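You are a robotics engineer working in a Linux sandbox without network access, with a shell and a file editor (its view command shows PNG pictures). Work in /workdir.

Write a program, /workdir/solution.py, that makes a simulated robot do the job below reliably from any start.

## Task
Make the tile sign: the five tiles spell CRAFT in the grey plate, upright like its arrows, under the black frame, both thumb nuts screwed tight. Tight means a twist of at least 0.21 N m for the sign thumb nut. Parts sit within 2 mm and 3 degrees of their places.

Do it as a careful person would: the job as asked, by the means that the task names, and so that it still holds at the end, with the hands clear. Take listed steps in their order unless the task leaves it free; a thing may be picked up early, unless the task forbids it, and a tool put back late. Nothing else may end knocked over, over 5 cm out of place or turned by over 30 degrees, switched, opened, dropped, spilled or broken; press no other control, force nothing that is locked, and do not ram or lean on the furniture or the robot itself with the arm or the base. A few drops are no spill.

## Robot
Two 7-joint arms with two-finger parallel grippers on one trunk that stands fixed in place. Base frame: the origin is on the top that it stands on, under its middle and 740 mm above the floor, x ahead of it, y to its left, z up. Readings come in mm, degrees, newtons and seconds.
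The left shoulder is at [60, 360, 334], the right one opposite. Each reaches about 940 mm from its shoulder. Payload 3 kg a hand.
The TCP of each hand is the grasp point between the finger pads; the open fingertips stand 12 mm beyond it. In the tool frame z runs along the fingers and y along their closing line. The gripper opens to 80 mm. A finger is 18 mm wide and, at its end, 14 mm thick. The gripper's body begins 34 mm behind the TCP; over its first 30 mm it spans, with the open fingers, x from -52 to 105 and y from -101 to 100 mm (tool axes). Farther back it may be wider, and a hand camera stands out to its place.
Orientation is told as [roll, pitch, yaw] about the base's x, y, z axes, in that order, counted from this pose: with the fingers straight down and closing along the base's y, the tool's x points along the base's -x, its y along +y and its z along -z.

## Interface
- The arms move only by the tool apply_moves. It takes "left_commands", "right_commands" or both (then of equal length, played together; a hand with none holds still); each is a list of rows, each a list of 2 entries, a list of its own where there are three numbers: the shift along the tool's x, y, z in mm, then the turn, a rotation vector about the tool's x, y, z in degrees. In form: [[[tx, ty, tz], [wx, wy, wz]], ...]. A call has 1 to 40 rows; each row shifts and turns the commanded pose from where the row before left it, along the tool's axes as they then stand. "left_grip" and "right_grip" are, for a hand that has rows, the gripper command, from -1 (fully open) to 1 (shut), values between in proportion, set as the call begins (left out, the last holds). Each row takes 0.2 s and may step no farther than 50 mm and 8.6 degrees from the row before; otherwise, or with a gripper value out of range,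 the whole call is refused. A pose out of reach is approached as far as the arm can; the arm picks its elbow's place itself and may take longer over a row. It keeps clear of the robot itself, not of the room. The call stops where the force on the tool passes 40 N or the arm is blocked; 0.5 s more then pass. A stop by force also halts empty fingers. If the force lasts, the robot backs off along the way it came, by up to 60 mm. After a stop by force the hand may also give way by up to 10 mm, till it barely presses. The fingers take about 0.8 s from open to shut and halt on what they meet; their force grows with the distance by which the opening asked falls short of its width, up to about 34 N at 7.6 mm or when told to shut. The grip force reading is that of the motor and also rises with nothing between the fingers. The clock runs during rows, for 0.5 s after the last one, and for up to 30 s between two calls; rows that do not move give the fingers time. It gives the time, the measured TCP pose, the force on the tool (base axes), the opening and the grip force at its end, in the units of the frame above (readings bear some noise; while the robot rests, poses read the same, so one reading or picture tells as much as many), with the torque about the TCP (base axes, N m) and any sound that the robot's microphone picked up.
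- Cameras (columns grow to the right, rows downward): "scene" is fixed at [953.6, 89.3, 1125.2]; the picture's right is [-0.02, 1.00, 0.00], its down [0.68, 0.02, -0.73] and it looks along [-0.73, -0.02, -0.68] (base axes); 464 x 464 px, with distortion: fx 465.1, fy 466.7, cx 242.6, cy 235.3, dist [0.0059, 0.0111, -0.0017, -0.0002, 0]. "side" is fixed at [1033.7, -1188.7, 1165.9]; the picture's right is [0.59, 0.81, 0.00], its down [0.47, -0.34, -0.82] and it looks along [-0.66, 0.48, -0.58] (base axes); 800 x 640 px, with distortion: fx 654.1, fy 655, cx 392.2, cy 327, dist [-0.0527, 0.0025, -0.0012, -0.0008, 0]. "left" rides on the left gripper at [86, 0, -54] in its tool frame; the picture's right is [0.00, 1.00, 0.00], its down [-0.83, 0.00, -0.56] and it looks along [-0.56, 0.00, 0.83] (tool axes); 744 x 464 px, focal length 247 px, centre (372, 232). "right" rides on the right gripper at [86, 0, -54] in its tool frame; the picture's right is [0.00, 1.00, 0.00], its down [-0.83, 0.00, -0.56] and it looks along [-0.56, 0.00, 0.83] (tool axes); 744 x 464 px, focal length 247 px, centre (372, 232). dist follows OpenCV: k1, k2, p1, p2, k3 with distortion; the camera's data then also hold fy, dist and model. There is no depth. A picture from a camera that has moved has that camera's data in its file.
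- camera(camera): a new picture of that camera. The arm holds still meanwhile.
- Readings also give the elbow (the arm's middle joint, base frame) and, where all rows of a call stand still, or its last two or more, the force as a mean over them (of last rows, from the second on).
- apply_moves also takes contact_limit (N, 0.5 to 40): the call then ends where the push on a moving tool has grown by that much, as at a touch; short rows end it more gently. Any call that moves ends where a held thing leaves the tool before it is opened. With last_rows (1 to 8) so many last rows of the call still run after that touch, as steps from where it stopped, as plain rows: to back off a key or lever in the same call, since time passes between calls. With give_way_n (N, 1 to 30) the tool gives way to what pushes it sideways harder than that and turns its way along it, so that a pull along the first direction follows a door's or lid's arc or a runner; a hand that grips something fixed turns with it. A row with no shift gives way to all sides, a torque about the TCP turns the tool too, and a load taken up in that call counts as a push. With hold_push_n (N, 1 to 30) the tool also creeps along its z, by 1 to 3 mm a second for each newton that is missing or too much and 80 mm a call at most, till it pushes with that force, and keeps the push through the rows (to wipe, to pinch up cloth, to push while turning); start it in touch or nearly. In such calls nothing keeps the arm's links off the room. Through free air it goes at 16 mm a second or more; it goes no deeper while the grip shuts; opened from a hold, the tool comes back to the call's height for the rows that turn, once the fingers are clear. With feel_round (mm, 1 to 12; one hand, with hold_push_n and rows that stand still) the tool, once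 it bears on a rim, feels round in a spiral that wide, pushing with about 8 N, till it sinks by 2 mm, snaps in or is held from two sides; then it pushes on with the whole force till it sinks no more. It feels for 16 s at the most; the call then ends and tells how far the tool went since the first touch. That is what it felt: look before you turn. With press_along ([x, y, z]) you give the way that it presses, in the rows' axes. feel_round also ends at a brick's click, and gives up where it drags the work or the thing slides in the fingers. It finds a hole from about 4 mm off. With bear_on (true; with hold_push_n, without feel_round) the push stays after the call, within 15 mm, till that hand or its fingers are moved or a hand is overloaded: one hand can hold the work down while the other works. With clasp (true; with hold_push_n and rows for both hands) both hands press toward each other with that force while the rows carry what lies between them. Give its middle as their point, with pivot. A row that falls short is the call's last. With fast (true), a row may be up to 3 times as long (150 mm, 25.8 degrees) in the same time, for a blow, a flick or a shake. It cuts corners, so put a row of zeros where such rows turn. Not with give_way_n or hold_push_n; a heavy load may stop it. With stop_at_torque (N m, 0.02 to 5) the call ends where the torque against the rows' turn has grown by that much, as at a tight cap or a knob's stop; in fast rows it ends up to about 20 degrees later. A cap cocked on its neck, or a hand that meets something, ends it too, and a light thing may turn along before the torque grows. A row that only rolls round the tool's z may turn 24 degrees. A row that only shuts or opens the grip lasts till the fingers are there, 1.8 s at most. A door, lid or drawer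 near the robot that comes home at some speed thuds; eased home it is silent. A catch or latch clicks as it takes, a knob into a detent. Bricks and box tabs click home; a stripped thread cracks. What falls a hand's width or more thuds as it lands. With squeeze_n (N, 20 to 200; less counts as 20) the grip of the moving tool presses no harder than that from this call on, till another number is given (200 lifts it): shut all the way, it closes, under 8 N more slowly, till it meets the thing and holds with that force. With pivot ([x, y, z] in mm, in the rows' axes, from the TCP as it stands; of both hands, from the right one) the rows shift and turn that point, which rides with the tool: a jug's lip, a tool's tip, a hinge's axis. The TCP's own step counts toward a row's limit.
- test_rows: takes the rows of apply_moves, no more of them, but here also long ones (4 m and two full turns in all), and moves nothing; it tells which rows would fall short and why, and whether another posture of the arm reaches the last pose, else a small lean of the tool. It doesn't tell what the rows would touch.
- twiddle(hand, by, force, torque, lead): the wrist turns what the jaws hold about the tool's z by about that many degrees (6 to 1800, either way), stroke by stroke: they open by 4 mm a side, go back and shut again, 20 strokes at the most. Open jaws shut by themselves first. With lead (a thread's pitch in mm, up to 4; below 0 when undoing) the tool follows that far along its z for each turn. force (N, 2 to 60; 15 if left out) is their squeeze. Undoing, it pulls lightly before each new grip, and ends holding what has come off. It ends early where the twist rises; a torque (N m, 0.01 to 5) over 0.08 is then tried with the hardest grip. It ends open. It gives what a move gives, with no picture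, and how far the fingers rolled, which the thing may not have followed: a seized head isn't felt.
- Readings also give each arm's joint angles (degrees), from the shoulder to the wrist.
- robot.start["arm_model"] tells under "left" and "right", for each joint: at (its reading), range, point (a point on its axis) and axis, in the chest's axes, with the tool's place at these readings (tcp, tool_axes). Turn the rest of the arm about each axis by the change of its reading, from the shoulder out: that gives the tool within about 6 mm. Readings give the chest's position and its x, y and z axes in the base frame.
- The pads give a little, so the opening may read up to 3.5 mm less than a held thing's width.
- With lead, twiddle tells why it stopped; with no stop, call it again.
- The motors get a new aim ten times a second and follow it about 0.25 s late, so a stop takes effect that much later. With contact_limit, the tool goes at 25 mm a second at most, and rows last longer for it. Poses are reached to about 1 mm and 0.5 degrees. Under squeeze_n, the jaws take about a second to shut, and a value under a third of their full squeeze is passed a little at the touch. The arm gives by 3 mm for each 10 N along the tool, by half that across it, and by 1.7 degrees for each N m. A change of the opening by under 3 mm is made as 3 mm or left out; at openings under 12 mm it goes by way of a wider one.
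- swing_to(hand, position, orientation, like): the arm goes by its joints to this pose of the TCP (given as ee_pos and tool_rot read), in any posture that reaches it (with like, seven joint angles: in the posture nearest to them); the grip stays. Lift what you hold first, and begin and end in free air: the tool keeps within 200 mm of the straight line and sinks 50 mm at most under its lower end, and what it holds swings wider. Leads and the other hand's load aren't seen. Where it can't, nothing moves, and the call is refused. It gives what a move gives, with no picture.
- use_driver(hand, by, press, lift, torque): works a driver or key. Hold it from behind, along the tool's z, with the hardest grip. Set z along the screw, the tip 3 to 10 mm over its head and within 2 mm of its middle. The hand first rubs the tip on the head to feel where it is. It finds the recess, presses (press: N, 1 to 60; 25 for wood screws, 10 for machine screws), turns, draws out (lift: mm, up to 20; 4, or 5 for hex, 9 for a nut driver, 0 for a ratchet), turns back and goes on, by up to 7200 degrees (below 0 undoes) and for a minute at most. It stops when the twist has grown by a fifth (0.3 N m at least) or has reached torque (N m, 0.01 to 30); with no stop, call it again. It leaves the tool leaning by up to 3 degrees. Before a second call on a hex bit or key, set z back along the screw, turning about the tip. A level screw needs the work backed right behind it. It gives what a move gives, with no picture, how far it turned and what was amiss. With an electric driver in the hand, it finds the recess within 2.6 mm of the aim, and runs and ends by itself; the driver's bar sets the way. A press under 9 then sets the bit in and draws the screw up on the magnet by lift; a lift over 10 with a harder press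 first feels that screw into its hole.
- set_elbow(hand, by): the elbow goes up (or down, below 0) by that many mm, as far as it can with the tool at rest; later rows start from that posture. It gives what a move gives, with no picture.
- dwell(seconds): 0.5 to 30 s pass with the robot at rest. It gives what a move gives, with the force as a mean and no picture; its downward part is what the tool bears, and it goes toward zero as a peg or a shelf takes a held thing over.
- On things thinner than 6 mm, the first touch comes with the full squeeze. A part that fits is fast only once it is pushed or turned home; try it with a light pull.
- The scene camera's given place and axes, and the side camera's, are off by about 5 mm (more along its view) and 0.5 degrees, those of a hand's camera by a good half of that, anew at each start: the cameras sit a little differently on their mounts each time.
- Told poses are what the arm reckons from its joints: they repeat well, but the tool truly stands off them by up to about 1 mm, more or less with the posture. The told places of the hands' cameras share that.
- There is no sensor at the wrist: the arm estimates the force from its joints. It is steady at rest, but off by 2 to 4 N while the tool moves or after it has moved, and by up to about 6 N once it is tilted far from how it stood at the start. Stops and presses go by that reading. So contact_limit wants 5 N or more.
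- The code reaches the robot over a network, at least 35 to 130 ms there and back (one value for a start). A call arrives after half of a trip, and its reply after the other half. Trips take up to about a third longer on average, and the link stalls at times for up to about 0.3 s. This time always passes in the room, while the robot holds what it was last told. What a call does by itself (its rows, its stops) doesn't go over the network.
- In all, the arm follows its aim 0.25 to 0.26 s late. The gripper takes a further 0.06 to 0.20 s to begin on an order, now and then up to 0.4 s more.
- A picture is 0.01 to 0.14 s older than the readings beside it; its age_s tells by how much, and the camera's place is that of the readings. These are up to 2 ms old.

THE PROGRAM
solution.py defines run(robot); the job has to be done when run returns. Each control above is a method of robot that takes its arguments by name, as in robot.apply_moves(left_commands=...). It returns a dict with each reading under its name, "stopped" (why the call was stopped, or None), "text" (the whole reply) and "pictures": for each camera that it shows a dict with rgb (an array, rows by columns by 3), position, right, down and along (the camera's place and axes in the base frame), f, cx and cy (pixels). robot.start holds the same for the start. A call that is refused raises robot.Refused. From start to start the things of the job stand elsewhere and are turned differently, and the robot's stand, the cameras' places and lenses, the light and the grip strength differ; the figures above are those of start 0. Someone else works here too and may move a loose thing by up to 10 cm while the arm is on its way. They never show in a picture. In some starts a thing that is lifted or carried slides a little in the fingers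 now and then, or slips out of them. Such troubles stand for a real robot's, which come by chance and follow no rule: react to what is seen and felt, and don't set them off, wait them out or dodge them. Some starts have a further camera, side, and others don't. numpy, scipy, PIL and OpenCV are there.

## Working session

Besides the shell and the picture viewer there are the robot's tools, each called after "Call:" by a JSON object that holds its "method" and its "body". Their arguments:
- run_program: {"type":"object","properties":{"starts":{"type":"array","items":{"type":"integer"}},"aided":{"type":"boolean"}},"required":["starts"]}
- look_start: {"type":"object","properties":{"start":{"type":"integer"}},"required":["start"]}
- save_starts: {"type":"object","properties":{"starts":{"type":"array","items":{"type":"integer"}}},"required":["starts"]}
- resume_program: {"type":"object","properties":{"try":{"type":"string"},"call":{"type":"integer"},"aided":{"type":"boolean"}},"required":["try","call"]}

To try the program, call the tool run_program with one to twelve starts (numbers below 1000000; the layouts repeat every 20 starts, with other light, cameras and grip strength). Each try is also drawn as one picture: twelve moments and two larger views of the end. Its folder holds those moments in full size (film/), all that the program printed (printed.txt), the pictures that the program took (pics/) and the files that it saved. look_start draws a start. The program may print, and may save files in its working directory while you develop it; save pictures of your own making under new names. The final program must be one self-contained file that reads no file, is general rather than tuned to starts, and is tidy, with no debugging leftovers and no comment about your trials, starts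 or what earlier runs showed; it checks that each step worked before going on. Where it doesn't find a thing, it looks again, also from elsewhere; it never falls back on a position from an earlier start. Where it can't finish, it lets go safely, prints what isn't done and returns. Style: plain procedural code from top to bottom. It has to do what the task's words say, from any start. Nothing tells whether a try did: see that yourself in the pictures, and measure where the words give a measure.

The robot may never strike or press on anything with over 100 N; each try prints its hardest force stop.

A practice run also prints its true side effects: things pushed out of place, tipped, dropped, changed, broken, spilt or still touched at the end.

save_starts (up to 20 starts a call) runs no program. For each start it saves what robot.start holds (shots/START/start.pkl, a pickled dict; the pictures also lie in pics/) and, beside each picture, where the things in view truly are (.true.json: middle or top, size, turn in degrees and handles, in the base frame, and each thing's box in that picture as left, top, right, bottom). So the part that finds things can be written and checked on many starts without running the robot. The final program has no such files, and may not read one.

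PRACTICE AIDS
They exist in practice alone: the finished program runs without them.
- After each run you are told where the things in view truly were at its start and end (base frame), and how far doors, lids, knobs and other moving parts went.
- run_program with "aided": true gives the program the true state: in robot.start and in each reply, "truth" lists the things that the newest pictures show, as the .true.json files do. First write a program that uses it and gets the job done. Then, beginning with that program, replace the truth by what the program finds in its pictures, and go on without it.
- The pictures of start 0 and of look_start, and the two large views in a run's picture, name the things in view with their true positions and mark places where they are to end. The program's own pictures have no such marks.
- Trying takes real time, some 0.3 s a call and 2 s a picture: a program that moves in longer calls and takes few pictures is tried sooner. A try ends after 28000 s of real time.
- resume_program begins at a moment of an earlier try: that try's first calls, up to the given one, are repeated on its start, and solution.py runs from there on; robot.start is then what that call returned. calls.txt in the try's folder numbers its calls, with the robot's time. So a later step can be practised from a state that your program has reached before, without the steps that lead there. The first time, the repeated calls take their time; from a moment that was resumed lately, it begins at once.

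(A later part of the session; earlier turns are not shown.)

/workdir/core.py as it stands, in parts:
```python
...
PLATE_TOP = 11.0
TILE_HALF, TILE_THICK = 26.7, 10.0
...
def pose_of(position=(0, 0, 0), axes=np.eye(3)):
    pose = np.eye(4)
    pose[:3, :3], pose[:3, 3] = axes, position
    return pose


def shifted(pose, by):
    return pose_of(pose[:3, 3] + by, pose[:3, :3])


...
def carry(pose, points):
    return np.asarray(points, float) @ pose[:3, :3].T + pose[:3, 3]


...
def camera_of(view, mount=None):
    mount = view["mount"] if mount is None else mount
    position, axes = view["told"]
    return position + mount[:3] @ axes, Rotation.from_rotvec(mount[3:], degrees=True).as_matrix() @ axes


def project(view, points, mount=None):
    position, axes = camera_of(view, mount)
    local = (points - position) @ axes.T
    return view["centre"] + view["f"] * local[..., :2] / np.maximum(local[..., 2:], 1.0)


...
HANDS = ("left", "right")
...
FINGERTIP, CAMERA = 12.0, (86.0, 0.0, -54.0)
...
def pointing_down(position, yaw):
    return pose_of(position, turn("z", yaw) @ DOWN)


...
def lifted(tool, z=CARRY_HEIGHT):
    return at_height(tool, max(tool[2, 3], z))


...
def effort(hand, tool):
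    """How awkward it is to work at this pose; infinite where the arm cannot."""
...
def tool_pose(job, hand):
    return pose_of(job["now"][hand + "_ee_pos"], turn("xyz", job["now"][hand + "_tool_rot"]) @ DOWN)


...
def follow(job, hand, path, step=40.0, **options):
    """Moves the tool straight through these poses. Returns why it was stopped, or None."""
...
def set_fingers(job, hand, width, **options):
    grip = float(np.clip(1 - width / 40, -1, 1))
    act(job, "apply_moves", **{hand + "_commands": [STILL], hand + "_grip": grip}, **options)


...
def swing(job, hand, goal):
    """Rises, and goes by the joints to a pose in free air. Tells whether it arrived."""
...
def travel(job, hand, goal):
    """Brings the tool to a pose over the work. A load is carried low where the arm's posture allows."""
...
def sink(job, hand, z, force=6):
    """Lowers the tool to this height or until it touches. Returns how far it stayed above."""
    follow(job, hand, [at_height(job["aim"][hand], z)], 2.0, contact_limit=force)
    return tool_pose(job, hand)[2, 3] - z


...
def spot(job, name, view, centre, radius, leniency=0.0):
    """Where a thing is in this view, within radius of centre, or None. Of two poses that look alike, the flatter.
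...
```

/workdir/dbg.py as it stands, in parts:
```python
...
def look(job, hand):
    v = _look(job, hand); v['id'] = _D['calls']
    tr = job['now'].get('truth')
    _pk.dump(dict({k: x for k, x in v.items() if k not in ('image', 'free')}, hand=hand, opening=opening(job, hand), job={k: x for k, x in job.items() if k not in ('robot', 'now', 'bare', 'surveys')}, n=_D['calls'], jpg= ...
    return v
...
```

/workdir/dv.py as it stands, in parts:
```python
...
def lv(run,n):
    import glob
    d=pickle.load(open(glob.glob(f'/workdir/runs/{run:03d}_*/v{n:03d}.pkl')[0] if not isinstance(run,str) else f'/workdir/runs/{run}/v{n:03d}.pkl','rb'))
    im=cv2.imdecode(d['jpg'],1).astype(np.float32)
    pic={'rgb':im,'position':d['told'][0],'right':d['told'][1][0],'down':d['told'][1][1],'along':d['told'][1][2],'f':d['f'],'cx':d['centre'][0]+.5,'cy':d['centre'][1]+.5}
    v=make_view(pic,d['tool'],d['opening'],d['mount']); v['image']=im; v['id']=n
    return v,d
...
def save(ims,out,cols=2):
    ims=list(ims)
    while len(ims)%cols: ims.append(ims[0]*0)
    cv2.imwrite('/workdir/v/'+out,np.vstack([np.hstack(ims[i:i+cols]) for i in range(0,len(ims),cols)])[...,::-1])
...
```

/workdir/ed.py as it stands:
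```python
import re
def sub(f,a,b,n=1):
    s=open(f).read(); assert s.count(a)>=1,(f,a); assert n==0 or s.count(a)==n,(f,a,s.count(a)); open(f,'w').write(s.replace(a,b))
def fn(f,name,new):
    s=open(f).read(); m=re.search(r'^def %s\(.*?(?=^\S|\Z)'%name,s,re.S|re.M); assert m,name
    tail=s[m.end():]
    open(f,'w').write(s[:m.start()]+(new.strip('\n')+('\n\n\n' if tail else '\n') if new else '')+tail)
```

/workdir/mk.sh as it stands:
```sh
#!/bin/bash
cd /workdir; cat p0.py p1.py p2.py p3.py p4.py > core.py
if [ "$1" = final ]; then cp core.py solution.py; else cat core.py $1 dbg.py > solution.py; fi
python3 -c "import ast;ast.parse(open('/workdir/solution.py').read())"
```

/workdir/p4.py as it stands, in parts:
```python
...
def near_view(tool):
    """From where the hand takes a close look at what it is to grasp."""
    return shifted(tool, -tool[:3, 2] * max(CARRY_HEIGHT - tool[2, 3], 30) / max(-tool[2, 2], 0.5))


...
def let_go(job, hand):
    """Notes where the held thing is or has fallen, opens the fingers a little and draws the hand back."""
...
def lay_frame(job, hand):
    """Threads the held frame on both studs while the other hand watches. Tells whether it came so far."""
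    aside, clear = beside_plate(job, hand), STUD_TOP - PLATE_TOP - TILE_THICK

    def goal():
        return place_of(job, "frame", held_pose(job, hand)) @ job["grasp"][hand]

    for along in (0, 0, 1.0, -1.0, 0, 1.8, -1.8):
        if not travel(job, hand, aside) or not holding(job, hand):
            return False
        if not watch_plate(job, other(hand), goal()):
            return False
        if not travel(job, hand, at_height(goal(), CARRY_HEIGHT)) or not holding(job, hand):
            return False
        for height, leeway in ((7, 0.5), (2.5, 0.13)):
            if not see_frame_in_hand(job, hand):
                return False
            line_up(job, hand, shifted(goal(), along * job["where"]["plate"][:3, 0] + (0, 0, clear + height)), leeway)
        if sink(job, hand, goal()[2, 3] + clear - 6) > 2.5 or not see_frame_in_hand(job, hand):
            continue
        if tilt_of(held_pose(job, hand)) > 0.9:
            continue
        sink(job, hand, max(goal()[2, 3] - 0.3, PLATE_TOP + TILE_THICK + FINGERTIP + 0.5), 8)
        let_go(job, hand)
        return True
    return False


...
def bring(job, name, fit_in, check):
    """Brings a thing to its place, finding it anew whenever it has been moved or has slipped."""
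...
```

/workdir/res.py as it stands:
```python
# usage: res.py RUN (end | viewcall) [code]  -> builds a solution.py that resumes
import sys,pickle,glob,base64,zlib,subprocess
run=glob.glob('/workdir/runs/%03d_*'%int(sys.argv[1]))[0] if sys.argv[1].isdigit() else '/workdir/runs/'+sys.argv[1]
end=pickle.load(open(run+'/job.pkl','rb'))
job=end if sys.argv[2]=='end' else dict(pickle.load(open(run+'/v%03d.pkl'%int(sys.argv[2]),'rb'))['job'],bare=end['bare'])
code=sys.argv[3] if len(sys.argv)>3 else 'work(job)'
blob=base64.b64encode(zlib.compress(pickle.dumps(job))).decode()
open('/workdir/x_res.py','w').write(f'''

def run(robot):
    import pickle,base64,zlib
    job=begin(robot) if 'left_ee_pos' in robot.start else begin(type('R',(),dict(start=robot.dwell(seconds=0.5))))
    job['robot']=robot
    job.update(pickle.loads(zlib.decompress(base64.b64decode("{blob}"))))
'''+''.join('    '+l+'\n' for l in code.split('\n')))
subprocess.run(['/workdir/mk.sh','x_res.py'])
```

```bash
cd /workdir && ./seg 044_start314 '>bring  frame' '^bring' 165 | grep -v "apply T.*G[0-9]*  *$" | cut -c1-165 | head -90
```

```text
>bring  frame  
 >pick_up  frame
  choose_grasp  frame = (left T[0.0 33.2 2.0|180.0 t0.0] True) 
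  #156 216s l swing T[430.3 -56.6 135.4|-17.5 t0.1] w31.3 q [ 45  19   3 126  -2  36  32] F [0.3, -0.9, 1.4] G0  
  spot  frame v157 [430.29 -56.75  20.41] 25 = P[433.7 -57.2 25.7|72.9 t0.0] 
  #158 219s l swing T[401.8 -47.7 134.7|-107.1 t0.2] w31.3 q [ 48  15   2 131  -1  33 -56] F [1.0, 0.2, -0.3] G0  
  #164 224s l apply T[401.6 -47.3 27.6|-107.0 t0.1] w18.4 q [ 48  30   2 129  -3  21 -54] F [-0.7, 1.1, 1.1] G24 [] 
 pick_up  = (left True) 
 >lay_frame  left
  #168 231s r swing T[289.6 -306.8 134.9|83.4 t0.1] w79.9 q [ -78  -13   82  156 -152  -29   75] F [-0.6, -0.1, -1.9] G0  
  see_plate  v171 = True P[255.5 -86.8 10.9|-96.8 t0.0]
  see_frame_in_hand  left = True T[-0.3 33.6 1.9|-179.8 t0.4]P[255.7 -86.3 63.9|82.9 t0.3][]
  see_frame_in_hand  left = True T[-2.8 33.0 7.8|179.9 t2.7]P[255.1 -84.4 45.7|83.7 t3.3][]
  sink  left 46.76 = 0.54 
  see_frame_in_hand  left = True T[-1.7 33.2 7.6|-179.8 t3.1]P[255.8 -88.8 39.8|82.9 t0.8][]
   #182 242s l apply T[223.0 -86.5 45.6|-96.9 t2.6] w18.4 q [ 68  22   2 139  -5  21 -22] F [0.8, 1.4, -0.7] G24  ST 4 (left hand): 
  sink  left 34.21 8 = 11.39 
 lay_frame  = True 
  #186 250s r swing T[429.8 -390.2 540.2|0.1 t0.1] w79.9 q [ -4 -32   0 119   0  93  -4] F [-0.4, -0.2, -1.8] G0  
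  #188 254s l swing T[256.0 -87.1 135.1|173.1 t0.1] w30.2 q [  61   10    5  140   -2   30 -119] F [-1.3, 3.0, -0.7] G0  
  spot  frame v189 [256.16 -89.    38.03] 25 = None 
  spot  frame v192 [256.16 -89.    38.03] 25 = None 
  spot  frame v195 [256.16 -89.    38.03] 25 = None 
 check_frame  left frame = False 
 >pick_up  frame
  choose_grasp  frame = (left T[0.0 -33.2 2.0|180.0 t0.0] True) 
  spot  frame v200 [256.16 -89.    38.03] 25 = None 
  spot  frame v200 [256.16 -89.    38.03] 140 = None 
  spot  frame v203 [256.16 -89.    38.03] 25 = None 
  spot  frame v203 [256.16 -89.    38.03] 140 = None 
  spot  frame v206 [256.16 -89.    38.03] 25 = None 
  spot  frame v206 [256.16 -89.    38.03] 140 = None 
 pick_up  = None 
 >survey  (frame)
  #207 297s l swing T[460.4 30.6 300.1|179.9 t0.0] w30.2 q [  32   -3    8  127    1   56 -141] F [-0.1, 1.2, -0.7] G0  
  spot  frame v208 (390 30.00 22) 300 0 = P[186.5 -81.2 17.6|83.6 t14.6] 
 survey  = True 
 >pick_up  frame
  choose_grasp  frame = (left T[0.0 -33.2 7.2|180.0 t0.0] True) 
  #211 304s l swing T[185.8 -80.9 134.5|173.6 t0.1] w30.2 q [  73    6    1  146    0   29 -112] F [-0.5, 0.7, -0.6] G0  
  spot  frame v212 [186.51 -81.17  17.64] 25 = P[185.8 -80.9 16.1|83.9 t14.3] 
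  #213 308s l swing T[207.1 -82.9 134.9|-96.2 t14.2] w30.2 q [ 66   6   6 146 -33  26   6] F [0.5, -1.7, -0.9] G0  
  #219 312s l apply T[216.1 -84.0 31.5|-96.3 t14.2] w18.0 q [ 70  24  -2 140 -53  15  23] F [-1.3, 0.3, -1.6] G24 [] 
 pick_up  = (left True) 
 >lay_frame  left
  #223 321s r swing T[288.8 -306.9 135.1|83.1 t0.1] w79.9 q [ -78  -14   81  157 -151  -29   74] F [-1.1, -1.3, -1.5] G0  
  see_plate  v226 = True P[255.3 -86.7 10.9|-96.8 t0.0]
  see_frame_in_hand  left = True T[-1.0 -33.4 10.5|179.9 t0.8]P[255.7 -85.4 55.6|83.3 t0.9][]
  see_frame_in_hand  left = False T[-1.0 -33.4 10.5|179.9 t0.8]P[255.7 -86.7 53.1|83.4 t0.2][]
 lay_frame  = False 
 >set_down  left
  sink  left 31.49 = 0.71 
 set_down  = None 
 spot  frame v241 [186.18 -80.89  13.87] 25 = None 
 spot  frame v241 [186.18 -80.89  13.87] 140 = None 
 spot  frame v244 [186.18 -80.89  13.87] 25 = None 
 spot  frame v244 [186.18 -80.89  13.87] 140 = None 
 #246 355s l swing T[206.6 -83.9 210.2|-96.1 t14.5] w29.9 q [  5 -13  71 146  -3  34 -18] F [0.9, -2.9, -2.0] G0  
 spot  frame v247 [186.18 -80.89  13.87] 25 = None 
 spot  frame v247 [186.18 -80.89  13.87] 140 = None 
 >survey  (frame)
  #249 368s r swing T[429.6 -389.5 540.5|0.1 t0.0] w79.9 q [ -3 -32  -1 119   0  93  -4] F [-1.0, -0.4, -2.0] G0  
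  #250 370s l swing T[400.2 279.9 299.7|-0.2 t0.1] w29.9 q [ 13 -34   0 156   0  58  13] F [1.2, 0.1, 0.2] G0  
  spot  frame v251 (390 280.00 22) 300 0 = None 
  #252 376s l swing T[429.9 390.8 540.5|0.1 t0.2] w29.9 q [ -4 -32  -1 119   0  93  -4] F [1.0, 0.9, -1.7] G0  
  #253 378s r swing T[400.1 -280.1 299.8|0.1 t0.0] w79.9 q [ 13 -34   0 156   0  58  13] F [-0.1, 0.3, -0.2] G0  
  spot  frame v254 (390 -280.00 22) 300 0 = None 
  #255 383s r swing T[430.2 -390.6 540.7|0.1 t0.1] w79.9 q [ -4 -32   0 119   0  93  -5] F [-0.7, 1.3, -2.1] G0  
  #256 387s l swing T[400.2 119.9 280.0|89.9 t0.1] w29.9 q [-13 -28  47 146  24  56 106] F [2.0, 0.5, 1.4] G0  
  spot  frame v257 (390 120.00 22) 300 0 = None 
  #258 394s l swing T[429.8 390.1 540.4|-0.2 t0.3] w29.9 q [ -4 -32   0 119   0  93  -5] F [1.5, 0.6, -0.4] G0  
  #259 397s r swing T[400.8 -119.9 280.3|-89.9 t0.2] w79.9 q [-14 -28  48 146  24  56 106] F [-1.6, -0.6, -1.9] G0  
  spot  frame v260 (390 -120.00 22) 300 0 = P[185.2 -82.2 15.8|83.3 t14.4] 
 survey  = True 
 >pick_up  frame
  choose_grasp  frame = (right T[0.0 -33.2 7.2|-0.0 t0.0] True) 
  #263 403s r swing T[188.8 -73.2 135.1|-6.4 t0.1] w31.7 q [ 12 -29  68 168  52  36  37] F [0.0, 1.2, -1.0] G0  
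  spot  frame v266 [185.17 -82.15  15.79] 25 = P[186.5 -80.6 16.0|83.3 t14.4] 
  #267 409s r swing T[226.9 -47.1 135.2|83.8 t14.3] w31.7 q [ 11 -16  60 167  -1  19 -13] F [-0.5, -0.4, -1.5] G0  
  #273 414s r apply T[216.3 -84.2 31.2|83.5 t14.3] w18.0 q [-64 -22 132 169 -17  -7   4] F [-1.2, 0.7, 0.0] G24 [] 
 pick_up  = (right True) 
 >lay_frame  right
  #277 421s l swing T[294.0 112.5 135.0|-96.8 t0.3] w79.9 q [ 44 -11   3 167   2  24 -51] F [0.8, 0.0, 0.0] G0  
  see_plate  v280 = True P[254.2 -86.8 11.1|-96.5 t0.0]
  see_frame_in_hand  right = True T[-0.4 -33.2 7.1|-0.1 t1.3]P[253.9 -87.5 58.8|83.5 t1.5][]
  see_frame_in_hand  right = True T[-0.4 -33.5 6.8|-0.0 t1.1]P[254.0 -87.0 52.7|83.4 t0.2][]
   #295 436s r apply T[287.3 -91.3 50.3|83.5 t0.8] w18.0 q [-83 -15 144 160  44  12 -65] F [-0.2, -0.2, -1.1] G24  ST 5 (right hand): 
  sink  right 45.88 = 4.42 
  see_plate  v301 = True P[254.2 -86.5 11.1|-96.5 t0.0]
  see_frame_in_hand  right = True T[-0.6 -32.8 6.2|-0.3 t1.3]P[254.5 -87.8 59.8|83.9 t0.1][]
```

```bash
cd /workdir && ./seg 044_start318 '>bring  second' '>turn_over' 175 | cut -c1-175 | head -70; ./seg 044_start316 '>lay_frame' 'check_frame' 175 | tail -16;  ./lg 044_start323 | grep -A14 -m1 "^ *>calibrate" | cut -c1-150; ./lg 044_start323 | grep "calibrate"
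```

```text
>bring  second nut  
 >pick_up  second nut
   #322 480s l apply T[285.4 -186.9 133.7|-40.5 t0.1] w40.9 q [ 78  24 -10 118   7  38  22] F [-0.3, -0.8, -0.9] G0  
   #323 483s l swing T[429.6 390.4 539.3|-0.0 t0.1] w40.9 q [ -4 -32   0 119   0  93  -4] F [1.7, -1.3, -1.1] G0  
  choose_grasp  second nut = (right T[4.3 -6.3 2.2|124.2 t39.7] False) 
  #325 484s r apply T[430.4 -390.0 540.3|-0.2 t0.2] w42.3 q [ -4 -32   0 119   0  93  -4] F [0.1, 0.1, 1.1] G0  
  #326 489s r swing T[328.4 257.3 135.4|-89.8 t0.3] w42.3 q [  46   38   23   98  -19   49 -192] F [0.0, 0.3, 1.3] G0  
  spot  second nut v327 [234.14 329.36  18.88] 25 = P[235.2 331.2 18.5|-4.3 t48.9] 
  #328 494s r swing T[333.4 278.6 135.0|114.8 t18.0] w42.3 q [ 60  51   8  69  -1  78 -49] F [0.6, -1.0, 0.7] G0  
  #330 496s r apply T[247.0 338.2 66.1|114.9 t18.0] w42.3 q [ 68  64  10  55  -2  78 -42] F [-0.4, -1.3, 0.2] G0  
  #332 497s r apply T[241.5 331.7 38.8|114.9 t18.0] w42.3 q [ 67  64  10  59  -2  74 -42] F [-1.1, -1.2, 1.1] G0  
  #333 498s r apply T[238.7 329.2 25.8|114.8 t17.9] w42.3 q [ 68  65  10  60  -2  72 -42] F [0.4, -0.3, 2.0] G0  
  #334 499s r apply T[238.6 329.1 25.6|114.8 t17.9] w29.0 q [ 68  65  10  60  -2  72 -42] F [0.3, -0.1, 2.2] G24 [] 
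 pick_up  = (right False) 
 >set_down  right
  #336 503s r apply T[491.1 185.7 66.1|114.6 t7.9] w29.0 q [ 43  45   9  94   1  38 -66] F [0.8, -0.8, 1.0] G24  
  #337 504s r apply T[491.9 185.0 37.1|114.6 t7.8] w29.0 q [ 43  48   9  93   1  36 -67] F [-0.4, 0.2, 0.9] G24  
   #338 507s r apply T[492.3 185.6 23.8|114.6 t7.8] w29.0 q [ 43  50   9  92   0  35 -66] F [0.2, -0.8, 1.4] G24  ST 10 (right hand): 
  sink  right 18.35 = 5.45 
   #339 508s r apply T[492.3 185.3 23.8|114.6 t7.8] w29.0 q [ 43  50   9  92   0  35 -66] F [-0.5, -0.1, 1.1] G24  ST 3 (right hand): 
  sink  right 18.35 = 5.45 
  #340 509s r apply T[492.2 185.3 23.7|114.6 t7.8] w40.9 q [ 43  50   9  92   0  35 -66] F [-0.6, 0.4, 0.6] G0  
  #341 510s r apply T[494.0 179.7 65.3|114.6 t7.8] w40.9 q [ 42  45  10  95   0  37 -67] F [0.7, -0.3, 2.5] G0  
 set_down  = None 
 spot  second nut v342 [490.18 189.96  17.43] 25 = P[493.0 182.2 14.9|-0.0 t0.0] 
 >pick_up  second nut
  choose_grasp  second nut = (right T[0.0 0.0 3.0|90.0 t0.0] True) 
  #344 512s r apply T[494.1 179.8 65.2|114.6 t7.8] w40.9 q [ 42  45  10  95   0  37 -67] F [0.7, -0.3, 2.6] G0  
  #346 514s r apply T[492.7 181.6 65.5|90.1 t0.2] w40.9 q [ 51  45   0  92   0  43 -39] F [-0.3, -0.8, 1.4] G0  
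  spot  second nut v347 [493.04 182.24  14.88] 25 = P[493.2 182.7 14.4|0.0 t0.0] 
  #349 516s r apply T[492.7 182.4 65.5|90.1 t0.2] w40.9 q [ 51  45   0  92   0  43 -39] F [-0.4, -0.4, 1.4] G0  
  #351 518s r apply T[492.9 182.5 31.4|90.1 t0.2] w40.9 q [ 51  49   0  90   0  40 -38] F [-0.7, -0.2, 2.9] G0  
  #352 519s r apply T[492.7 182.3 17.0|90.1 t0.2] w40.9 q [ 51  51   0  90   0  39 -38] F [-0.4, 1.1, 2.2] G0  
  #353 520s r apply T[492.7 182.3 17.1|90.1 t0.2] w28.7 q [ 51  51   0  90   0  39 -38] F [-0.5, 1.1, 2.5] G24 [] 
 pick_up  = (right True) 
 >set_nut  right
   #355 522s r apply T[451.1 167.2 68.0|101.3 t0.2] w0.0 q [ 52  40   2 102  -2  38 -47] F [-0.6, -0.8, 2.2] G15  ST 4 (right hand): the held thing left the tool; the commande
  sight_load  right T[261.6 101.1 78.0|150.6 t0.0] = False 
 set_nut  = False 
 >set_down  right
  #356 523s r apply T[450.8 167.3 67.7|101.2 t0.2] w11.9 q [ 52  40   2 102  -2  38 -47] F [-0.2, 0.0, 1.6] G0  
  #357 524s r apply T[451.1 167.0 98.2|101.2 t0.2] w11.9 q [ 52  36   2 103  -2  41 -47] F [-0.1, -0.8, 0.3] G0  
 set_down  = None 
 spot  second nut v358 [451.03 167.57  18.  ] 25 = None 
 spot  second nut v358 [451.03 167.57  18.  ] 140 = P[514.3 144.0 12.3|0.0 t0.0] 
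 >pick_up  second nut
  choose_grasp  second nut = (right T[0.0 0.0 3.0|90.0 t0.0] True) 
  #360 526s r apply T[450.9 167.2 98.0|101.2 t0.2] w42.0 q [ 52  36   2 103  -2  41 -47] F [-0.2, -0.8, 0.3] G0  
  #362 527s r apply T[514.4 144.0 65.6|89.9 t0.0] w42.0 q [ 48  43   0  96   0  41 -42] F [-0.4, -0.1, 0.7] G0  
  spot  second nut v363 [514.31 144.04  12.3 ] 25 = None 
  spot  second nut v363 [514.31 144.04  12.3 ] 140 = None 
  #365 531s r apply T[514.3 143.8 65.8|140.1 t0.2] w42.0 q [ 40  44   8  96  -9  42 -87] F [-1.5, -0.8, 1.7] G0  
  spot  second nut v366 [514.31 144.04  12.3 ] 25 = P[516.0 144.7 11.3|-0.0 t0.0] 
  #368 534s r apply T[516.0 144.8 65.7|90.0 t0.0] w42.0 q [ 48  43   0  95   0  41 -42] F [-0.5, -1.7, 0.8] G0  
  #370 536s r apply T[516.2 144.6 28.3|90.0 t0.0] w42.0 q [ 48  48   0  94   0  38 -42] F [-0.6, 0.6, 1.6] G0  
  #371 537s r apply T[516.0 144.4 14.3|90.0 t0.0] w42.0 q [ 48  49   0  93   0  37 -42] F [-0.1, -0.6, 2.5] G0  
  #372 538s r apply T[516.0 144.5 14.4|90.0 t0.0] w28.7 q [ 48  49   0  93   0  37 -42] F [0.2, -0.6, 2.7] G24 [] 
 pick_up  = (right True) 
 >turn_over  right
   #236 293s l apply T[369.5 -10.6 57.8|-82.6 t0.7] w17.9 q [ 50  21   0 140   0  18 -33] F [0.1, 0.3, -1.3] G29  
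   #237 294s l apply T[370.0 -10.6 53.4|-84.0 t0.5] w17.9 q [ 50  22   0 140   0  18 -34] F [-0.3, -0.4, -0.4] G29  
   #238 295s l apply T[370.0 -10.7 45.1|-84.0 t0.5] w17.9 q [ 50  23   0 140   0  17 -34] F [0.2, -0.1, -0.1] G29  
  sink  left 44.98 = 0.12 
  see_frame_in_hand  left = True T[1.3 31.9 6.3|-179.9 t0.6]P[401.8 -8.7 38.9|95.9 t0.1][]
   #240 298s l apply T[370.4 -11.3 34.3|-83.9 t0.4] w17.9 q [ 50  25   0 139   0  16 -34] F [-1.1, -0.2, 0.5] G29  
  sink  left 33.50 8 = 0.80 
  #241 299s l apply T[370.4 -11.3 34.4|-84.0 t0.6] w29.8 q [ 50  25   0 139   0  16 -34] F [-1.1, -0.4, 1.1] G0  
  #242 300s l apply T[370.0 -10.8 66.2|-84.0 t0.6] w29.8 q [ 49  20   1 140   0  20 -34] F [0.0, 0.4, 0.4] G0  
 lay_frame  = True 
  #243 301s r apply T[426.3 -221.8 134.5|95.8 t0.1] w80.0 q [  9  -3  12 158   1  25 -76] F [0.3, 0.4, -1.3] G0  
  #244 303s r swing T[429.4 -390.0 539.7|-0.1 t0.1] w80.0 q [ -4 -32   0 119   0  93  -4] F [-1.4, -0.8, -1.6] G0  
  #245 304s l apply T[369.9 -11.0 135.6|-84.0 t0.6] w29.8 q [ 48   9   2 141   0  29 -34] F [-0.6, 1.1, -0.6] G0  
  #246 307s l swing T[402.5 -8.2 135.2|-174.1 t0.2] w29.8 q [  43   12    4  137   -1   31 -126] F [-0.6, -0.8, 0.8] G0  
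  spot  frame v247 [402.23  -9.27  28.08] 25 = P[403.3 -8.1 26.8|96.1 t0.0] 
 check_frame  left frame = True 
>calibrate  left
 #5 27s r swing T[429.8 -390.1 539.8|-0.0 t0.1] w80.0 q [ -4 -32   0 119   0  93  -5] F [0.5, -1.3, -1.9] M-0.05 G0  
 #6 34s l swing T[250.9 -0.4 135.2|23.3 t0.2] w80.0 q [ 45  -1  17 155   0  26  85] F [0.0, 0.5, 0.8] M-0.11 G0  
 spot  plate v7 [251.42  -0.6    6.8 ] 40 = None 
 #8 38s l swing T[253.5 -70.7 134.8|-66.5 t0.3] w80.0 q [ 60   8   6 143  -2  30   1] F [-0.7, 0.7, 0.6] M-0.12 G0  
 spot  plate v9 [251.42  -0.6    6.8 ] 40 = P[253.7 -6.2 3.6|-88.3 t0.2] 
 #10 41s l swing T[253.5 -70.5 134.6|-156.2 t0.3] w80.0 q [ 61   8   5 143  -1  30 -90] F [-2.2, -1.7, 0.2] M-0.08 G0  
 spot  plate v11 [251.42  -0.6    6.8 ] 40 = None 
 #12 44s l swing T[251.7 -0.9 135.2|113.4 t0.2] w80.0 q [  52   -1   10  155    1   26 -185] F [-0.4, -1.9, 0.7] M-0.06 G0  
 spot  plate v13 [251.42  -0.6    6.8 ] 40 = P[254.2 -1.0 4.1|-88.2 t0.1] 
calibrate  = False (array([0., 0., 0., 0., 0., 0.]), 'P[251.4 -0.6 6.8|-88.4 t0.1]')
>survey  (plate)
 #14 47s l swing T[459.9 30.5 300.3|-179.8 t0.3] w80.0 q [  39   -3    0  127    0   56 -141] F [-1.5, 0.9, 0.2] M-0.05 G0  
 spot  plate v15 (390 30.00 11.00) 300 0 = P[253.0 -59.8 5.5|-88.4 t0.1] 
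survey  = True 
>calibrate  left
calibrate  = False (array([0., 0., 0., 0., 0., 0.]), 'P[251.4 -0.6 6.8|-88.4 t0.1]')
>calibrate  left
 fit calibrate (v17 v19 v21 v23) P[255.8 -61.7 11.0|-88.1 t0.0] 0.96 517
 fit calibrate (v17 v19 v21 v23) P[253.9 -3.7 11.0|-88.0 t0.0] 0.76 434
 fit calibrate (v17 v19 v21 v23) P[257.8 -119.6 11.0|-88.0 t0.0] 0.74 462
calibrate  = True (array([ 1.22,  2.69, -6.93, -0.18, -0.08,  0.18]), 'P[255.8 -61.7 11.0|-88.1 t0.0]')
>calibrate  right
 fit calibrate (v26 v28 v30 v32) P[255.2 -61.1 11.0|-88.4 t0.0] 0.99 551
 fit calibrate (v26 v28 v30 v32) P[253.5 -3.2 11.0|-88.4 t0.0] 0.72 495
 fit calibrate (v26 v28 v30 v32) P[256.8 -119.2 11.0|-88.4 t0.0] 0.81 457
calibrate  = True (array([ 3.33, -4.32,  3.31, -0.06,  0.04,  0.01]), 'P[255.2 -61.1 11.0|-88.4 t0.0]')
```

```bash
cd /workdir && cat > /tmp/t.py <<'EOF'
import sys; sys.path.insert(0,'/workdir')
from ed import *
sub('p4.py','''        sink(job, hand, max(goal()[2, 3] - 0.3, PLATE_TOP + TILE_THICK + FINGERTIP + 0.5), 8)
        let_go(job, hand)
        return True
''','''        if sink(job, hand, max(goal()[2, 3] - 0.3, PLATE_TOP + TILE_THICK + FINGERTIP + 0.5), 8) < 6:
            let_go(job, hand)
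            return True
''')
EOF
python3 /tmp/t.py; ./lg 039_start169 170 | grep -n -B6 -A12 "v279" | cut -c1-170
cat > /tmp/edge.txt <<'EOF'
job['aim']={h:tool_pose(job,h) for h in HANDS}
name='second nut'; hand=min(HANDS,key=lambda h:job['aim'][h][2,3])
pose=spot(job,name,look(job,hand),job['where'][name][:3,3],25)
d=pose[:3,2]*(1,1,0); d/=np.linalg.norm(d); yaw=np.degrees(np.arctan2(d[1],d[0]))
centre=carry(pose,(0,0,-5))
tool=pointing_down(centre+(0,0,6),yaw)
print('EFF',effort(hand,tool))
set_fingers(job,hand,44); travel(job,hand,lifted(tool)); follow(job,hand,[shifted(tool,(0,0,14))],15.0); follow(job,hand,[tool],4.0,contact_limit=7); set_fingers(job,hand,0)
follow(job,hand,[lifted(tool,90)],15.0)
rel=carry(np.linalg.inv(tool),centre)
cands=[]
for y2 in YAWS:
    d2=np.array([np.cos(np.radians(y2)),np.sin(np.radians(y2)),0])
    ax=Rotation.from_rotvec(np.cross((0,0,1),d2)*43,degrees=True).as_matrix()@pointing_down((0,0,0),y2)[:3,:3]
    t=pose_of(np.array([520,-230,14.6])-ax@rel,ax); cands.append((effort(hand,t),y2,t))
print([(c[0],c[1]) for c in cands])
t=min(cands,key=lambda c:c[0])[2]
swing(job,hand,lifted(t,135)); follow(job,hand,[shifted(t,(0,0,14))],15.0); sink(job,hand,t[2,3]-1,6)
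set_fingers(job,hand,44); follow(job,hand,[near_view(job['aim'][hand])],10.0); look(job,hand)
print('STOOD')
job['where'][name]=pose_of((500,-200,18))
swing(job,hand,pointing_down((500,-200,135),0)); look(job,hand)
print(bring(job,name,set_nut,check_nut))
EOF
python3 res.py 039_start169 279 "$(sed 's/YAWS/range(0,360,30)/' /tmp/edge.txt)"
```

```text
536-   #272 390s l apply T[391.3 -120.8 134.7|-25.4 t0.1] w40.8 q [ 65  23 -10 120   6  38  26] F [0.6, 0.4, -0.5] M-0.04 G0  
537-   #273 393s l swing T[429.9 389.7 539.8|0.1 t0.1] w40.8 q [ -4 -32   0 119   0  93  -4] F [-0.6, 0.6, 1.6] M-0.08 G0  
538-  choose_grasp  second nut = (right T[-1.1 2.7 4.6|-67.2 t13.9] False) 
539-  #275 394s r apply T[429.9 -390.1 539.1|0.2 t0.2] w41.2 q [ -4 -32  -1 119   0  92  -4] F [-0.2, 0.3, 0.6] M0.03 G0  
540-  #276 396s r swing T[381.5 -407.3 134.5|-65.3 t30.2] w41.2 q [  1  -4 -18 156  27  52  27] F [0.8, 1.2, -0.3] M0.07 G0  
541-  #278 398s r apply T[380.6 -407.1 66.2|-65.1 t30.1] w41.2 q [  2  10 -16 154  38  44  16] F [0.1, 2.7, -0.8] M0.11 G0  
542:  spot  second nut v279 [ 370.27 -383.5    17.82] 25 = P[371.3 -384.8 17.8|1.1 t43.5] 
543-  #281 400s r apply T[383.3 -407.3 65.9|-63.8 t29.6] w41.2 q [  2  10 -17 153  36  44  17] F [-1.4, 1.2, 0.2] M0.00 G0  
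544-  #283 402s r apply T[374.6 -391.9 35.1|-63.9 t29.7] w41.2 q [  5  16 -16 153  44  41  12] F [-0.8, 1.3, 0.0] M0.10 G0  
545-  #284 403s r apply T[372.2 -385.7 23.0|-63.8 t29.6] w41.2 q [  5  18 -14 153  47  39  10] F [0.6, 2.5, 0.4] M0.08 G0  
546-  #285 404s r apply T[372.3 -385.7 23.1|-63.8 t29.6] w28.4 q [  5  18 -14 153  47  39  10] F [0.7, 2.6, 0.4] M0.09 G32 [] 
547- pick_up  = (right False) 
548- >set_down  right
549-  #287 408s r apply T[463.5 -203.4 66.4|-33.9 t8.0] w28.4 q [ 48  16 -24 152  -3  10  62] F [-1.0, 1.8, -2.1] M-0.07 G32  
550-  #288 409s r apply T[463.5 -203.7 36.4|-34.0 t8.0] w28.4 q [ 44  22 -19 150   0   5  60] F [-0.6, 0.4, 0.2] M0.10 G32  
551-   #289 412s r apply T[462.9 -203.4 20.5|-34.0 t8.0] w28.4 q [ 42  25 -17 150   1   3  60] F [-0.4, 0.2, -0.7] M0.04 G32  STOP row 10 (right hand): touch was asked; t
552-  sink  right 17.02 = 3.48 
553-  #290 412s r apply T[462.9 -203.4 20.5|-34.0 t8.0] w40.4 q [ 42  25 -17 150   1   3  60] F [0.0, -0.2, -0.5] M0.07 G0  
554-  #291 414s r apply T[457.6 -200.5 65.8|-34.0 t8.0] w40.4 q [ 50  16 -25 152  -3   9  62] F [-0.9, -0.3, 0.8] M0.00 G0  
```

Call:
{"method": "resume_program", "body": {"try": "039_start169", "call": 275, "aided": false}}

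```text
start 169: the program crashed; ended at 396 s after 1 calls; force stops 0; side effects: none; picture: runs/045_start169/film.png
truly, at the start (base frame, mm): sign plate middle [399.0, 38.0, 19.0], turned 87.0 degrees; purple letter tile middle [271.0, -271.0, 20.0], turned 116.0 degrees; green letter tile middle [310.0, -352.0, 20.0], turned -154.0 degrees; yellow letter tile middle [352.0, -231.0, 20.0], turned 116.0 degrees; red letter tile middle [288.0, 308.0, 20.0], turned -10.0 degrees; blue letter tile middle [303.0, 397.0, 20.0], turned 80.0 degrees; sign frame middle [274.0, 44.0, 23.0], turned 89.0 degrees; sign thumb nut middle [369.0, -381.0, 12.0], turned -143.0 degrees; sign thumb nut middle [351.0, 325.0, 16.0], turned 61.0 degrees; right tile board middle [339.0, 345.0, 8.0], turned 80.0 degrees; frame rest board middle [274.0, 44.0, 10.0], turned 89.0 degrees; left tile board middle [331.0, -291.0, 8.0], turned 116.0 degrees
truly, at the end (base frame, mm): sign plate middle [399.0, 39.0, 19.0], turned 87.0 degrees; purple letter tile middle [405.0, 154.0, 16.0], turned 87.0 degrees; green letter tile middle [399.0, 38.0, 16.0], turned 87.0 degrees; yellow letter tile middle [397.0, -19.0, 16.0], turned 87.0 degrees; red letter tile middle [394.0, -77.0, 16.0], turned 87.0 degrees; blue letter tile middle [402.0, 96.0, 16.0], turned 87.0 degrees; sign frame middle [399.0, 39.0, 25.0], turned 87.0 degrees; sign thumb nut middle [369.0, -381.0, 12.0], turned -143.0 degrees; sign thumb nut middle [391.0, -121.0, 34.0], turned -159.0 degrees; left tile board middle [331.0, -291.0, 8.0], turned 116.0 degrees; first print browser page middle [287.0, 742.0, 553.0], turned to -44.0 degrees (shut -55.0, open 55.0); second print browser page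 middle [304.0, 807.0, 553.0], turned to -36.0 degrees (shut -55.0, open 55.0)
truly, parts that move: first print browser page turns from -55 (shut) to 55 (open) degrees: -44 at the start, -44 to -44 on the way, -44 at the end; second print browser page turns from -55 (shut) to 55 (open) degrees: -36 at the start, -36 to -36 on the way, -36 at the end
                                                                                                                                                                                                                                                                                                                                                                                                                                                                                                                                                                                                                                                                                                                                                                                                                                                                                                                                                                                                                                                                                                                                                                                                                                                                                                                                                                                                                                                                                                                                                                                                                                                                                                                                                                                                                                                                                                                                                                        
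END ['C', 'R', 'A', 'F', 'T', 'frame', 'first nut'] {'first nut': -1} 1 calls 0 s
Traceback (most recent call last):
  File "solution.py", line 1568, in run
    try: _run(robot)
         ~~~~^^^^^^^
  File "solution.py", line 1485, in run
    pose=spot(job,name,look(job,hand),job['where'][name][:3,3],25)
                                      ~~~~~~~~~~~~^^^^^^
KeyError: 'second nut'
```

```bash
cd /workdir && sed -i "s/^pose=spot.*/pose=spot(job,name,look(job,hand),(371,-385,18),25); job['where'][name]=pose/" /tmp/edge.txt && python3 res.py 039_start169 279 "$(sed 's/YAWS/range(0,360,30)/' /tmp/edge.txt)"
```

```text
(no output)
```

Call:
{"method": "resume_program", "body": {"try": "039_start169", "call": 275, "aided": false}}

```text
start 169: the program ran to its end; ended at 1266 s after 464 calls; force stops 0; side effects: none; picture: runs/046_start169/film.png
truly, at the start (base frame, mm): sign plate middle [399.0, 38.0, 19.0], turned 87.0 degrees; purple letter tile middle [271.0, -271.0, 20.0], turned 116.0 degrees; green letter tile middle [310.0, -352.0, 20.0], turned -154.0 degrees; yellow letter tile middle [352.0, -231.0, 20.0], turned 116.0 degrees; red letter tile middle [288.0, 308.0, 20.0], turned -10.0 degrees; blue letter tile middle [303.0, 397.0, 20.0], turned 80.0 degrees; sign frame middle [274.0, 44.0, 23.0], turned 89.0 degrees; sign thumb nut middle [369.0, -381.0, 12.0], turned -143.0 degrees; sign thumb nut middle [351.0, 325.0, 16.0], turned 61.0 degrees; right tile board middle [339.0, 345.0, 8.0], turned 80.0 degrees; frame rest board middle [274.0, 44.0, 10.0], turned 89.0 degrees; left tile board middle [331.0, -291.0, 8.0], turned 116.0 degrees
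truly, at the end (base frame, mm): sign plate middle [399.0, 39.0, 19.0], turned 87.0 degrees; purple letter tile middle [405.0, 155.0, 16.0], turned 87.0 degrees; green letter tile middle [399.0, 39.0, 16.0], turned 87.0 degrees; yellow letter tile middle [397.0, -19.0, 16.0], turned 87.0 degrees; red letter tile middle [394.0, -77.0, 16.0], turned 87.0 degrees; blue letter tile middle [402.0, 96.0, 16.0], turned 87.0 degrees; sign frame middle [399.0, 39.0, 25.0], turned 87.0 degrees; sign thumb nut middle [407.0, 199.0, 40.0], turned -14.0 degrees; sign thumb nut middle [391.0, -121.0, 34.0], turned -159.0 degrees; right tile board middle [339.0, 345.0, 8.0], turned 80.0 degrees; frame rest board middle [274.0, 44.0, 10.0], turned 89.0 degrees; first print browser page middle [287.0, 742.0, 553.0], turned to -44.0 degrees (shut -55.0, open 55.0); second print browser page middle [304.0, 807.0, 553.0], turned to -36.0 degrees (shut -55.0, open 55.0)
truly, parts that move: first print browser page turns from -55 (shut) to 55 (open) degrees: -44 at the start, -44 to -44 on the way, -44 at the end; second print browser page turns from -55 (shut) to 55 (open) degrees: -36 at the start, -36 to -36 on the way, -36 at the end
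                                                                                                                                                                                                                                                                                                                                                                                                                                                                                                                                                                                                                                                                                                                                                                                                                                                                                                                                                                                                                                                                                                                                                                                                                                                                                                                                                                                                                                                                                                                                                                                                                                                                                                                                                                                                                                                                                                                                                                                                                                                                                                                                                                                                                                                                                                                                                                                                                                                                                            
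END ['C', 'R', 'A', 'F', 'T', 'frame', 'first nut'] {'first nut': -1, 'second nut': 1} 464 calls 807 s
```

```bash
cd /workdir && ./lg 046_start169 140 | grep -v "^ *fit\|line_up\|apply T\|swing T\|REFUSED" | awk '{k=$0; gsub(/v[0-9]+/,"",k); print}' | head -75; ls runs/046_start169/*.pkl | head -8
```

```text
spot  second nut v1 (371 -385 18) 25 = P[371.0 -384.5 18.2|1.3 t43.5] 
EFF 2.9532269985681836
[(np.float64(1.114056907752805), 0), (np.float64(1.2690923740183893), 30), (np.float64(1.5276358797853233), 60), (np.float64(1.8196127287572
sink  right 17.99 6 = 2.71 
STOOD
>bring  second nut  
 >pick_up  second nut
  choose_grasp  second nut = (right T[0.0 0.0 3.0|60.0 t0.0] True) 
  spot  second nut v23 [ 500. -200.   18.] 25 = None 
  spot  second nut v23 [ 500. -200.   18.] 140 = None 
  spot  second nut v26 [ 500. -200.   18.] 25 = None 
  spot  second nut v26 [ 500. -200.   18.] 140 = None 
  spot  second nut v29 [ 500. -200.   18.] 25 = None 
  spot  second nut v29 [ 500. -200.   18.] 140 = None 
 pick_up  = None 
 >survey  (second nut)
  spot  second nut v31 (390 300.00 22) 300 0 = None 
  spot  second nut v33 (390 -300.00 22) 300 0 = None 
  spot  second nut v36 (390 30.00 22) 300 0 = None 
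  spot  second nut v39 (390 -30.00 22) 300 0 = None 
  spot  second nut v42 (390 280.00 22) 300 0 = None 
  spot  second nut v45 (390 -280.00 22) 300 0 = None 
  spot  second nut v48 (390 120.00 22) 300 0 = None 
  spot  second nut v51 (390 -120.00 22) 300 0 = None 
  spot  second nut v54 (390 330.00 22) 300 0 = None 
  spot  second nut v56 (390 -330.00 22) 300 0 = None 
  spot  second nut v59 (390 0.00 22) 300 0 = None 
  spot  second nut v62 (390 0.00 22) 300 0 = P[522.7 -224.4 20.8|-2.7 t46.1] 
 survey  = True 
 >pick_up  second nut
  choose_grasp  second nut = (right T[-2.6 -2.1 4.5|39.0 t16.1] False) 
  spot  second nut v68 [ 522.67 -224.42   20.8 ] 25 = None 
  spot  second nut v68 [ 522.67 -224.42   20.8 ] 140 = None 
  spot  second nut v71 [ 522.67 -224.42   20.8 ] 25 = None 
  spot  second nut v71 [ 522.67 -224.42   20.8 ] 140 = None 
  spot  second nut v74 [ 522.67 -224.42   20.8 ] 25 = None 
  spot  second nut v74 [ 522.67 -224.42   20.8 ] 140 = None 
 pick_up  = None 
 >survey  (second nut)
  spot  second nut v77 (390 30.00 22) 300 0 = None 
  spot  second nut v80 (390 -30.00 22) 300 0 = None 
  spot  second nut v83 (390 280.00 22) 300 0 = None 
  spot  second nut v86 (390 -280.00 22) 300 0 = None 
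  spot  second nut v89 (390 120.00 22) 300 0 = None 
  spot  second nut v92 (390 -120.00 22) 300 0 = None 
  spot  second nut v95 (390 330.00 22) 300 0 = None 
  spot  second nut v97 (390 -330.00 22) 300 0 = None 
  spot  second nut v100 (390 0.00 22) 300 0 = P[522.8 -224.5 19.6|-2.1 t47.8] 
 survey  = True 
 >pick_up  second nut
  choose_grasp  second nut = (left T[-2.9 -2.2 4.4|36.7 t17.8] False) 
  spot  second nut v106 [ 522.83 -224.46   19.62] 25 = None 
  spot  second nut v106 [ 522.83 -224.46   19.62] 140 = None 
  spot  second nut v109 [ 522.83 -224.46   19.62] 25 = None 
  spot  second nut v109 [ 522.83 -224.46   19.62] 140 = None 
  spot  second nut v112 [ 522.83 -224.46   19.62] 25 = None 
  spot  second nut v112 [ 522.83 -224.46   19.62] 140 = None 
 pick_up  = None 
 >survey  (second nut)
  spot  second nut v114 (390 280.00 22) 300 0 = None 
  spot  second nut v117 (390 -280.00 22) 300 0 = None 
  spot  second nut v120 (390 120.00 22) 300 0 = None 
  spot  second nut v123 (390 -120.00 22) 300 0 = None 
  spot  second nut v126 (390 330.00 22) 300 0 = None 
  spot  second nut v128 (390 -330.00 22) 300 0 = None 
  spot  second nut v131 (390 0.00 22) 300 0 = P[522.8 -224.8 19.8|-1.8 t47.5] 
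 survey  = True 
 >pick_up  second nut
  choose_grasp  second nut = (right T[-5.9 -4.3 2.5|-144.1 t37.5] False) 
  spot  second nut v138 [ 522.8  -224.83   19.78] 25 = None 
  spot  second nut v138 [ 522.8  -224.83   19.78] 140 = None 
  spot  second nut v141 [ 522.8  -224.83   19.78] 25 = None 
  spot  second nut v141 [ 522.8  -224.83   19.78] 140 = None 
  spot  second nut v144 [ 522.8  -224.83   19.78] 25 = None 
  spot  second nut v144 [ 522.8  -224.83   19.78] 140 = None 
runs/046_start169/job.pkl
runs/046_start169/v001.pkl
runs/046_start169/v015.pkl
runs/046_start169/v018.pkl
runs/046_start169/v023.pkl
runs/046_start169/v026.pkl
runs/046_start169/v029.pkl
runs/046_start169/v031.pkl
```

```bash
cd /workdir && cat > /tmp/e.py <<'EOF'
exec(open('/workdir/dv.py').read())
import glob
ims=[]
ns=sorted(int(f[-7:-4]) for f in glob.glob('runs/046_start169/v*.pkl'))
for n in ns[1:]:
    v,d=lv(46,n)
    c=np.array([521,-229,14.0]); px=project(v,c); dist=np.linalg.norm(camera_of(v)[0]-c)
    if not(20<px[0]<724 and 20<px[1]<400): continue
    r=int(247*36/dist); im=cv2.getRectSubPix(np.clip(v['image'],0,255).astype(np.uint8),(2*r,2*r),tuple(px))
    im=cv2.resize(im,(180,180),interpolation=cv2.INTER_CUBIC); cv2.putText(im,'%d d%d'%(n,dist),(2,14),0,0.5,(255,255,0),1); ims.append(im)
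print(len(ims)); save(ims[:24]+ims[-8:],'edge.png',8)
EOF
python3 /tmp/e.py; ./lg 046_start169 140 | grep -v "^ *fit\|line_up\|apply T\|swing T\|REFUSED\|None *$" | tail -42
```

```text
109
  spot  second nut v370 (390 -280.00 22) 300 0 = T[514.0 -228.2 18.0|-0.5 t89.7] 
 survey  = True 
 >pick_up  second nut
  choose_grasp  second nut = (left T[10.4 -0.4 -1.1|177.9 t60.3] False) 
  spot  second nut v375 [ 514.02 -228.17   17.99] 25 = P[515.8 -227.5 15.5|3.5 t88.5] 
 pick_up  = (left False) 
 >turn_over  left
 turn_over  = left 
 >set_down  left
  sink  left 14.89 = 11.31 
  sink  left 14.89 = 11.11 
 spot  second nut v390 [ 515.92 -155.31   18.11] 25 = P[529.5 -157.7 10.9|0.0 t0.0] 
 >pick_up  second nut
  choose_grasp  second nut = (left T[0.0 0.0 3.0|-90.0 t0.0] True) 
  spot  second nut v403 [ 529.55 -157.73   10.89] 25 = P[528.6 -159.2 6.1|0.0 t0.0] 
 pick_up  = (left True) 
 >turn_over  left
  #414 1195s l swing P[480.0 0.1 219.9|135.3 t89.9] w29.2 q [  2  18  20 137 107  76 -23] F [-0.4, 2.7, -2.6] M0.03 G32  
  #415 1199s r swing P[480.0 -79.3 219.9|135.1 t89.6] w52.6 q [  22   15  -12  141  102   89 -111] F [1.2, 3.1, -1.5] M-0.15 G0  
  #416 1202s r apply P[480.1 -19.8 220.1|135.1 t89.7] w52.6 q [  26   17   -7  138  108   84 -111] F [-0.9, 2.3, -2.9] M-0.34 G0  
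  #417 1203s r apply P[479.8 -19.7 220.3|135.2 t89.6] w28.8 q [  26   17   -7  138  108   84 -111] F [-2.6, 2.6, -0.8] M-0.40 G32 [] 
 turn_over  = right 
 >set_down  right
  sink  right 15.50 = 6.70 
  sink  right 15.50 = 6.70 
 spot  second nut v431 [510.21   0.1   18.7 ] 25 = P[508.8 0.2 15.5|-0.0 t0.0] 
 >pick_up  second nut
  choose_grasp  second nut = (left T[0.0 0.0 3.0|-90.0 t0.0] True) 
  spot  second nut v439 [508.79   0.24  15.48] 25 = P[509.7 0.7 14.7|-0.0 t0.0] 
 pick_up  = (left True) 
 >set_nut  left
   see_in_hand  left v448 = True T[-0.4 0.6 3.2|-90.0 t0.0]
   see_plate  v448 = True P[399.3 39.3 10.9|87.3 t0.0]
  sight_load  left T[407.7 199.4 78.0|-32.9 t0.0] = True 
  sink  left 48.15 9 = 2.35 
 set_nut  = True 
   see_plate  v462 = True P[398.9 39.1 11.1|87.3 t0.0]
  see_on_stud  right second nut = True 
 check_nut  left second nut = True 
bring  = True 
True
END ['C', 'R', 'A', 'F', 'T', 'frame', 'first nut'] {'first nut': -1, 'second nut': 1} 464 calls 807 s
```

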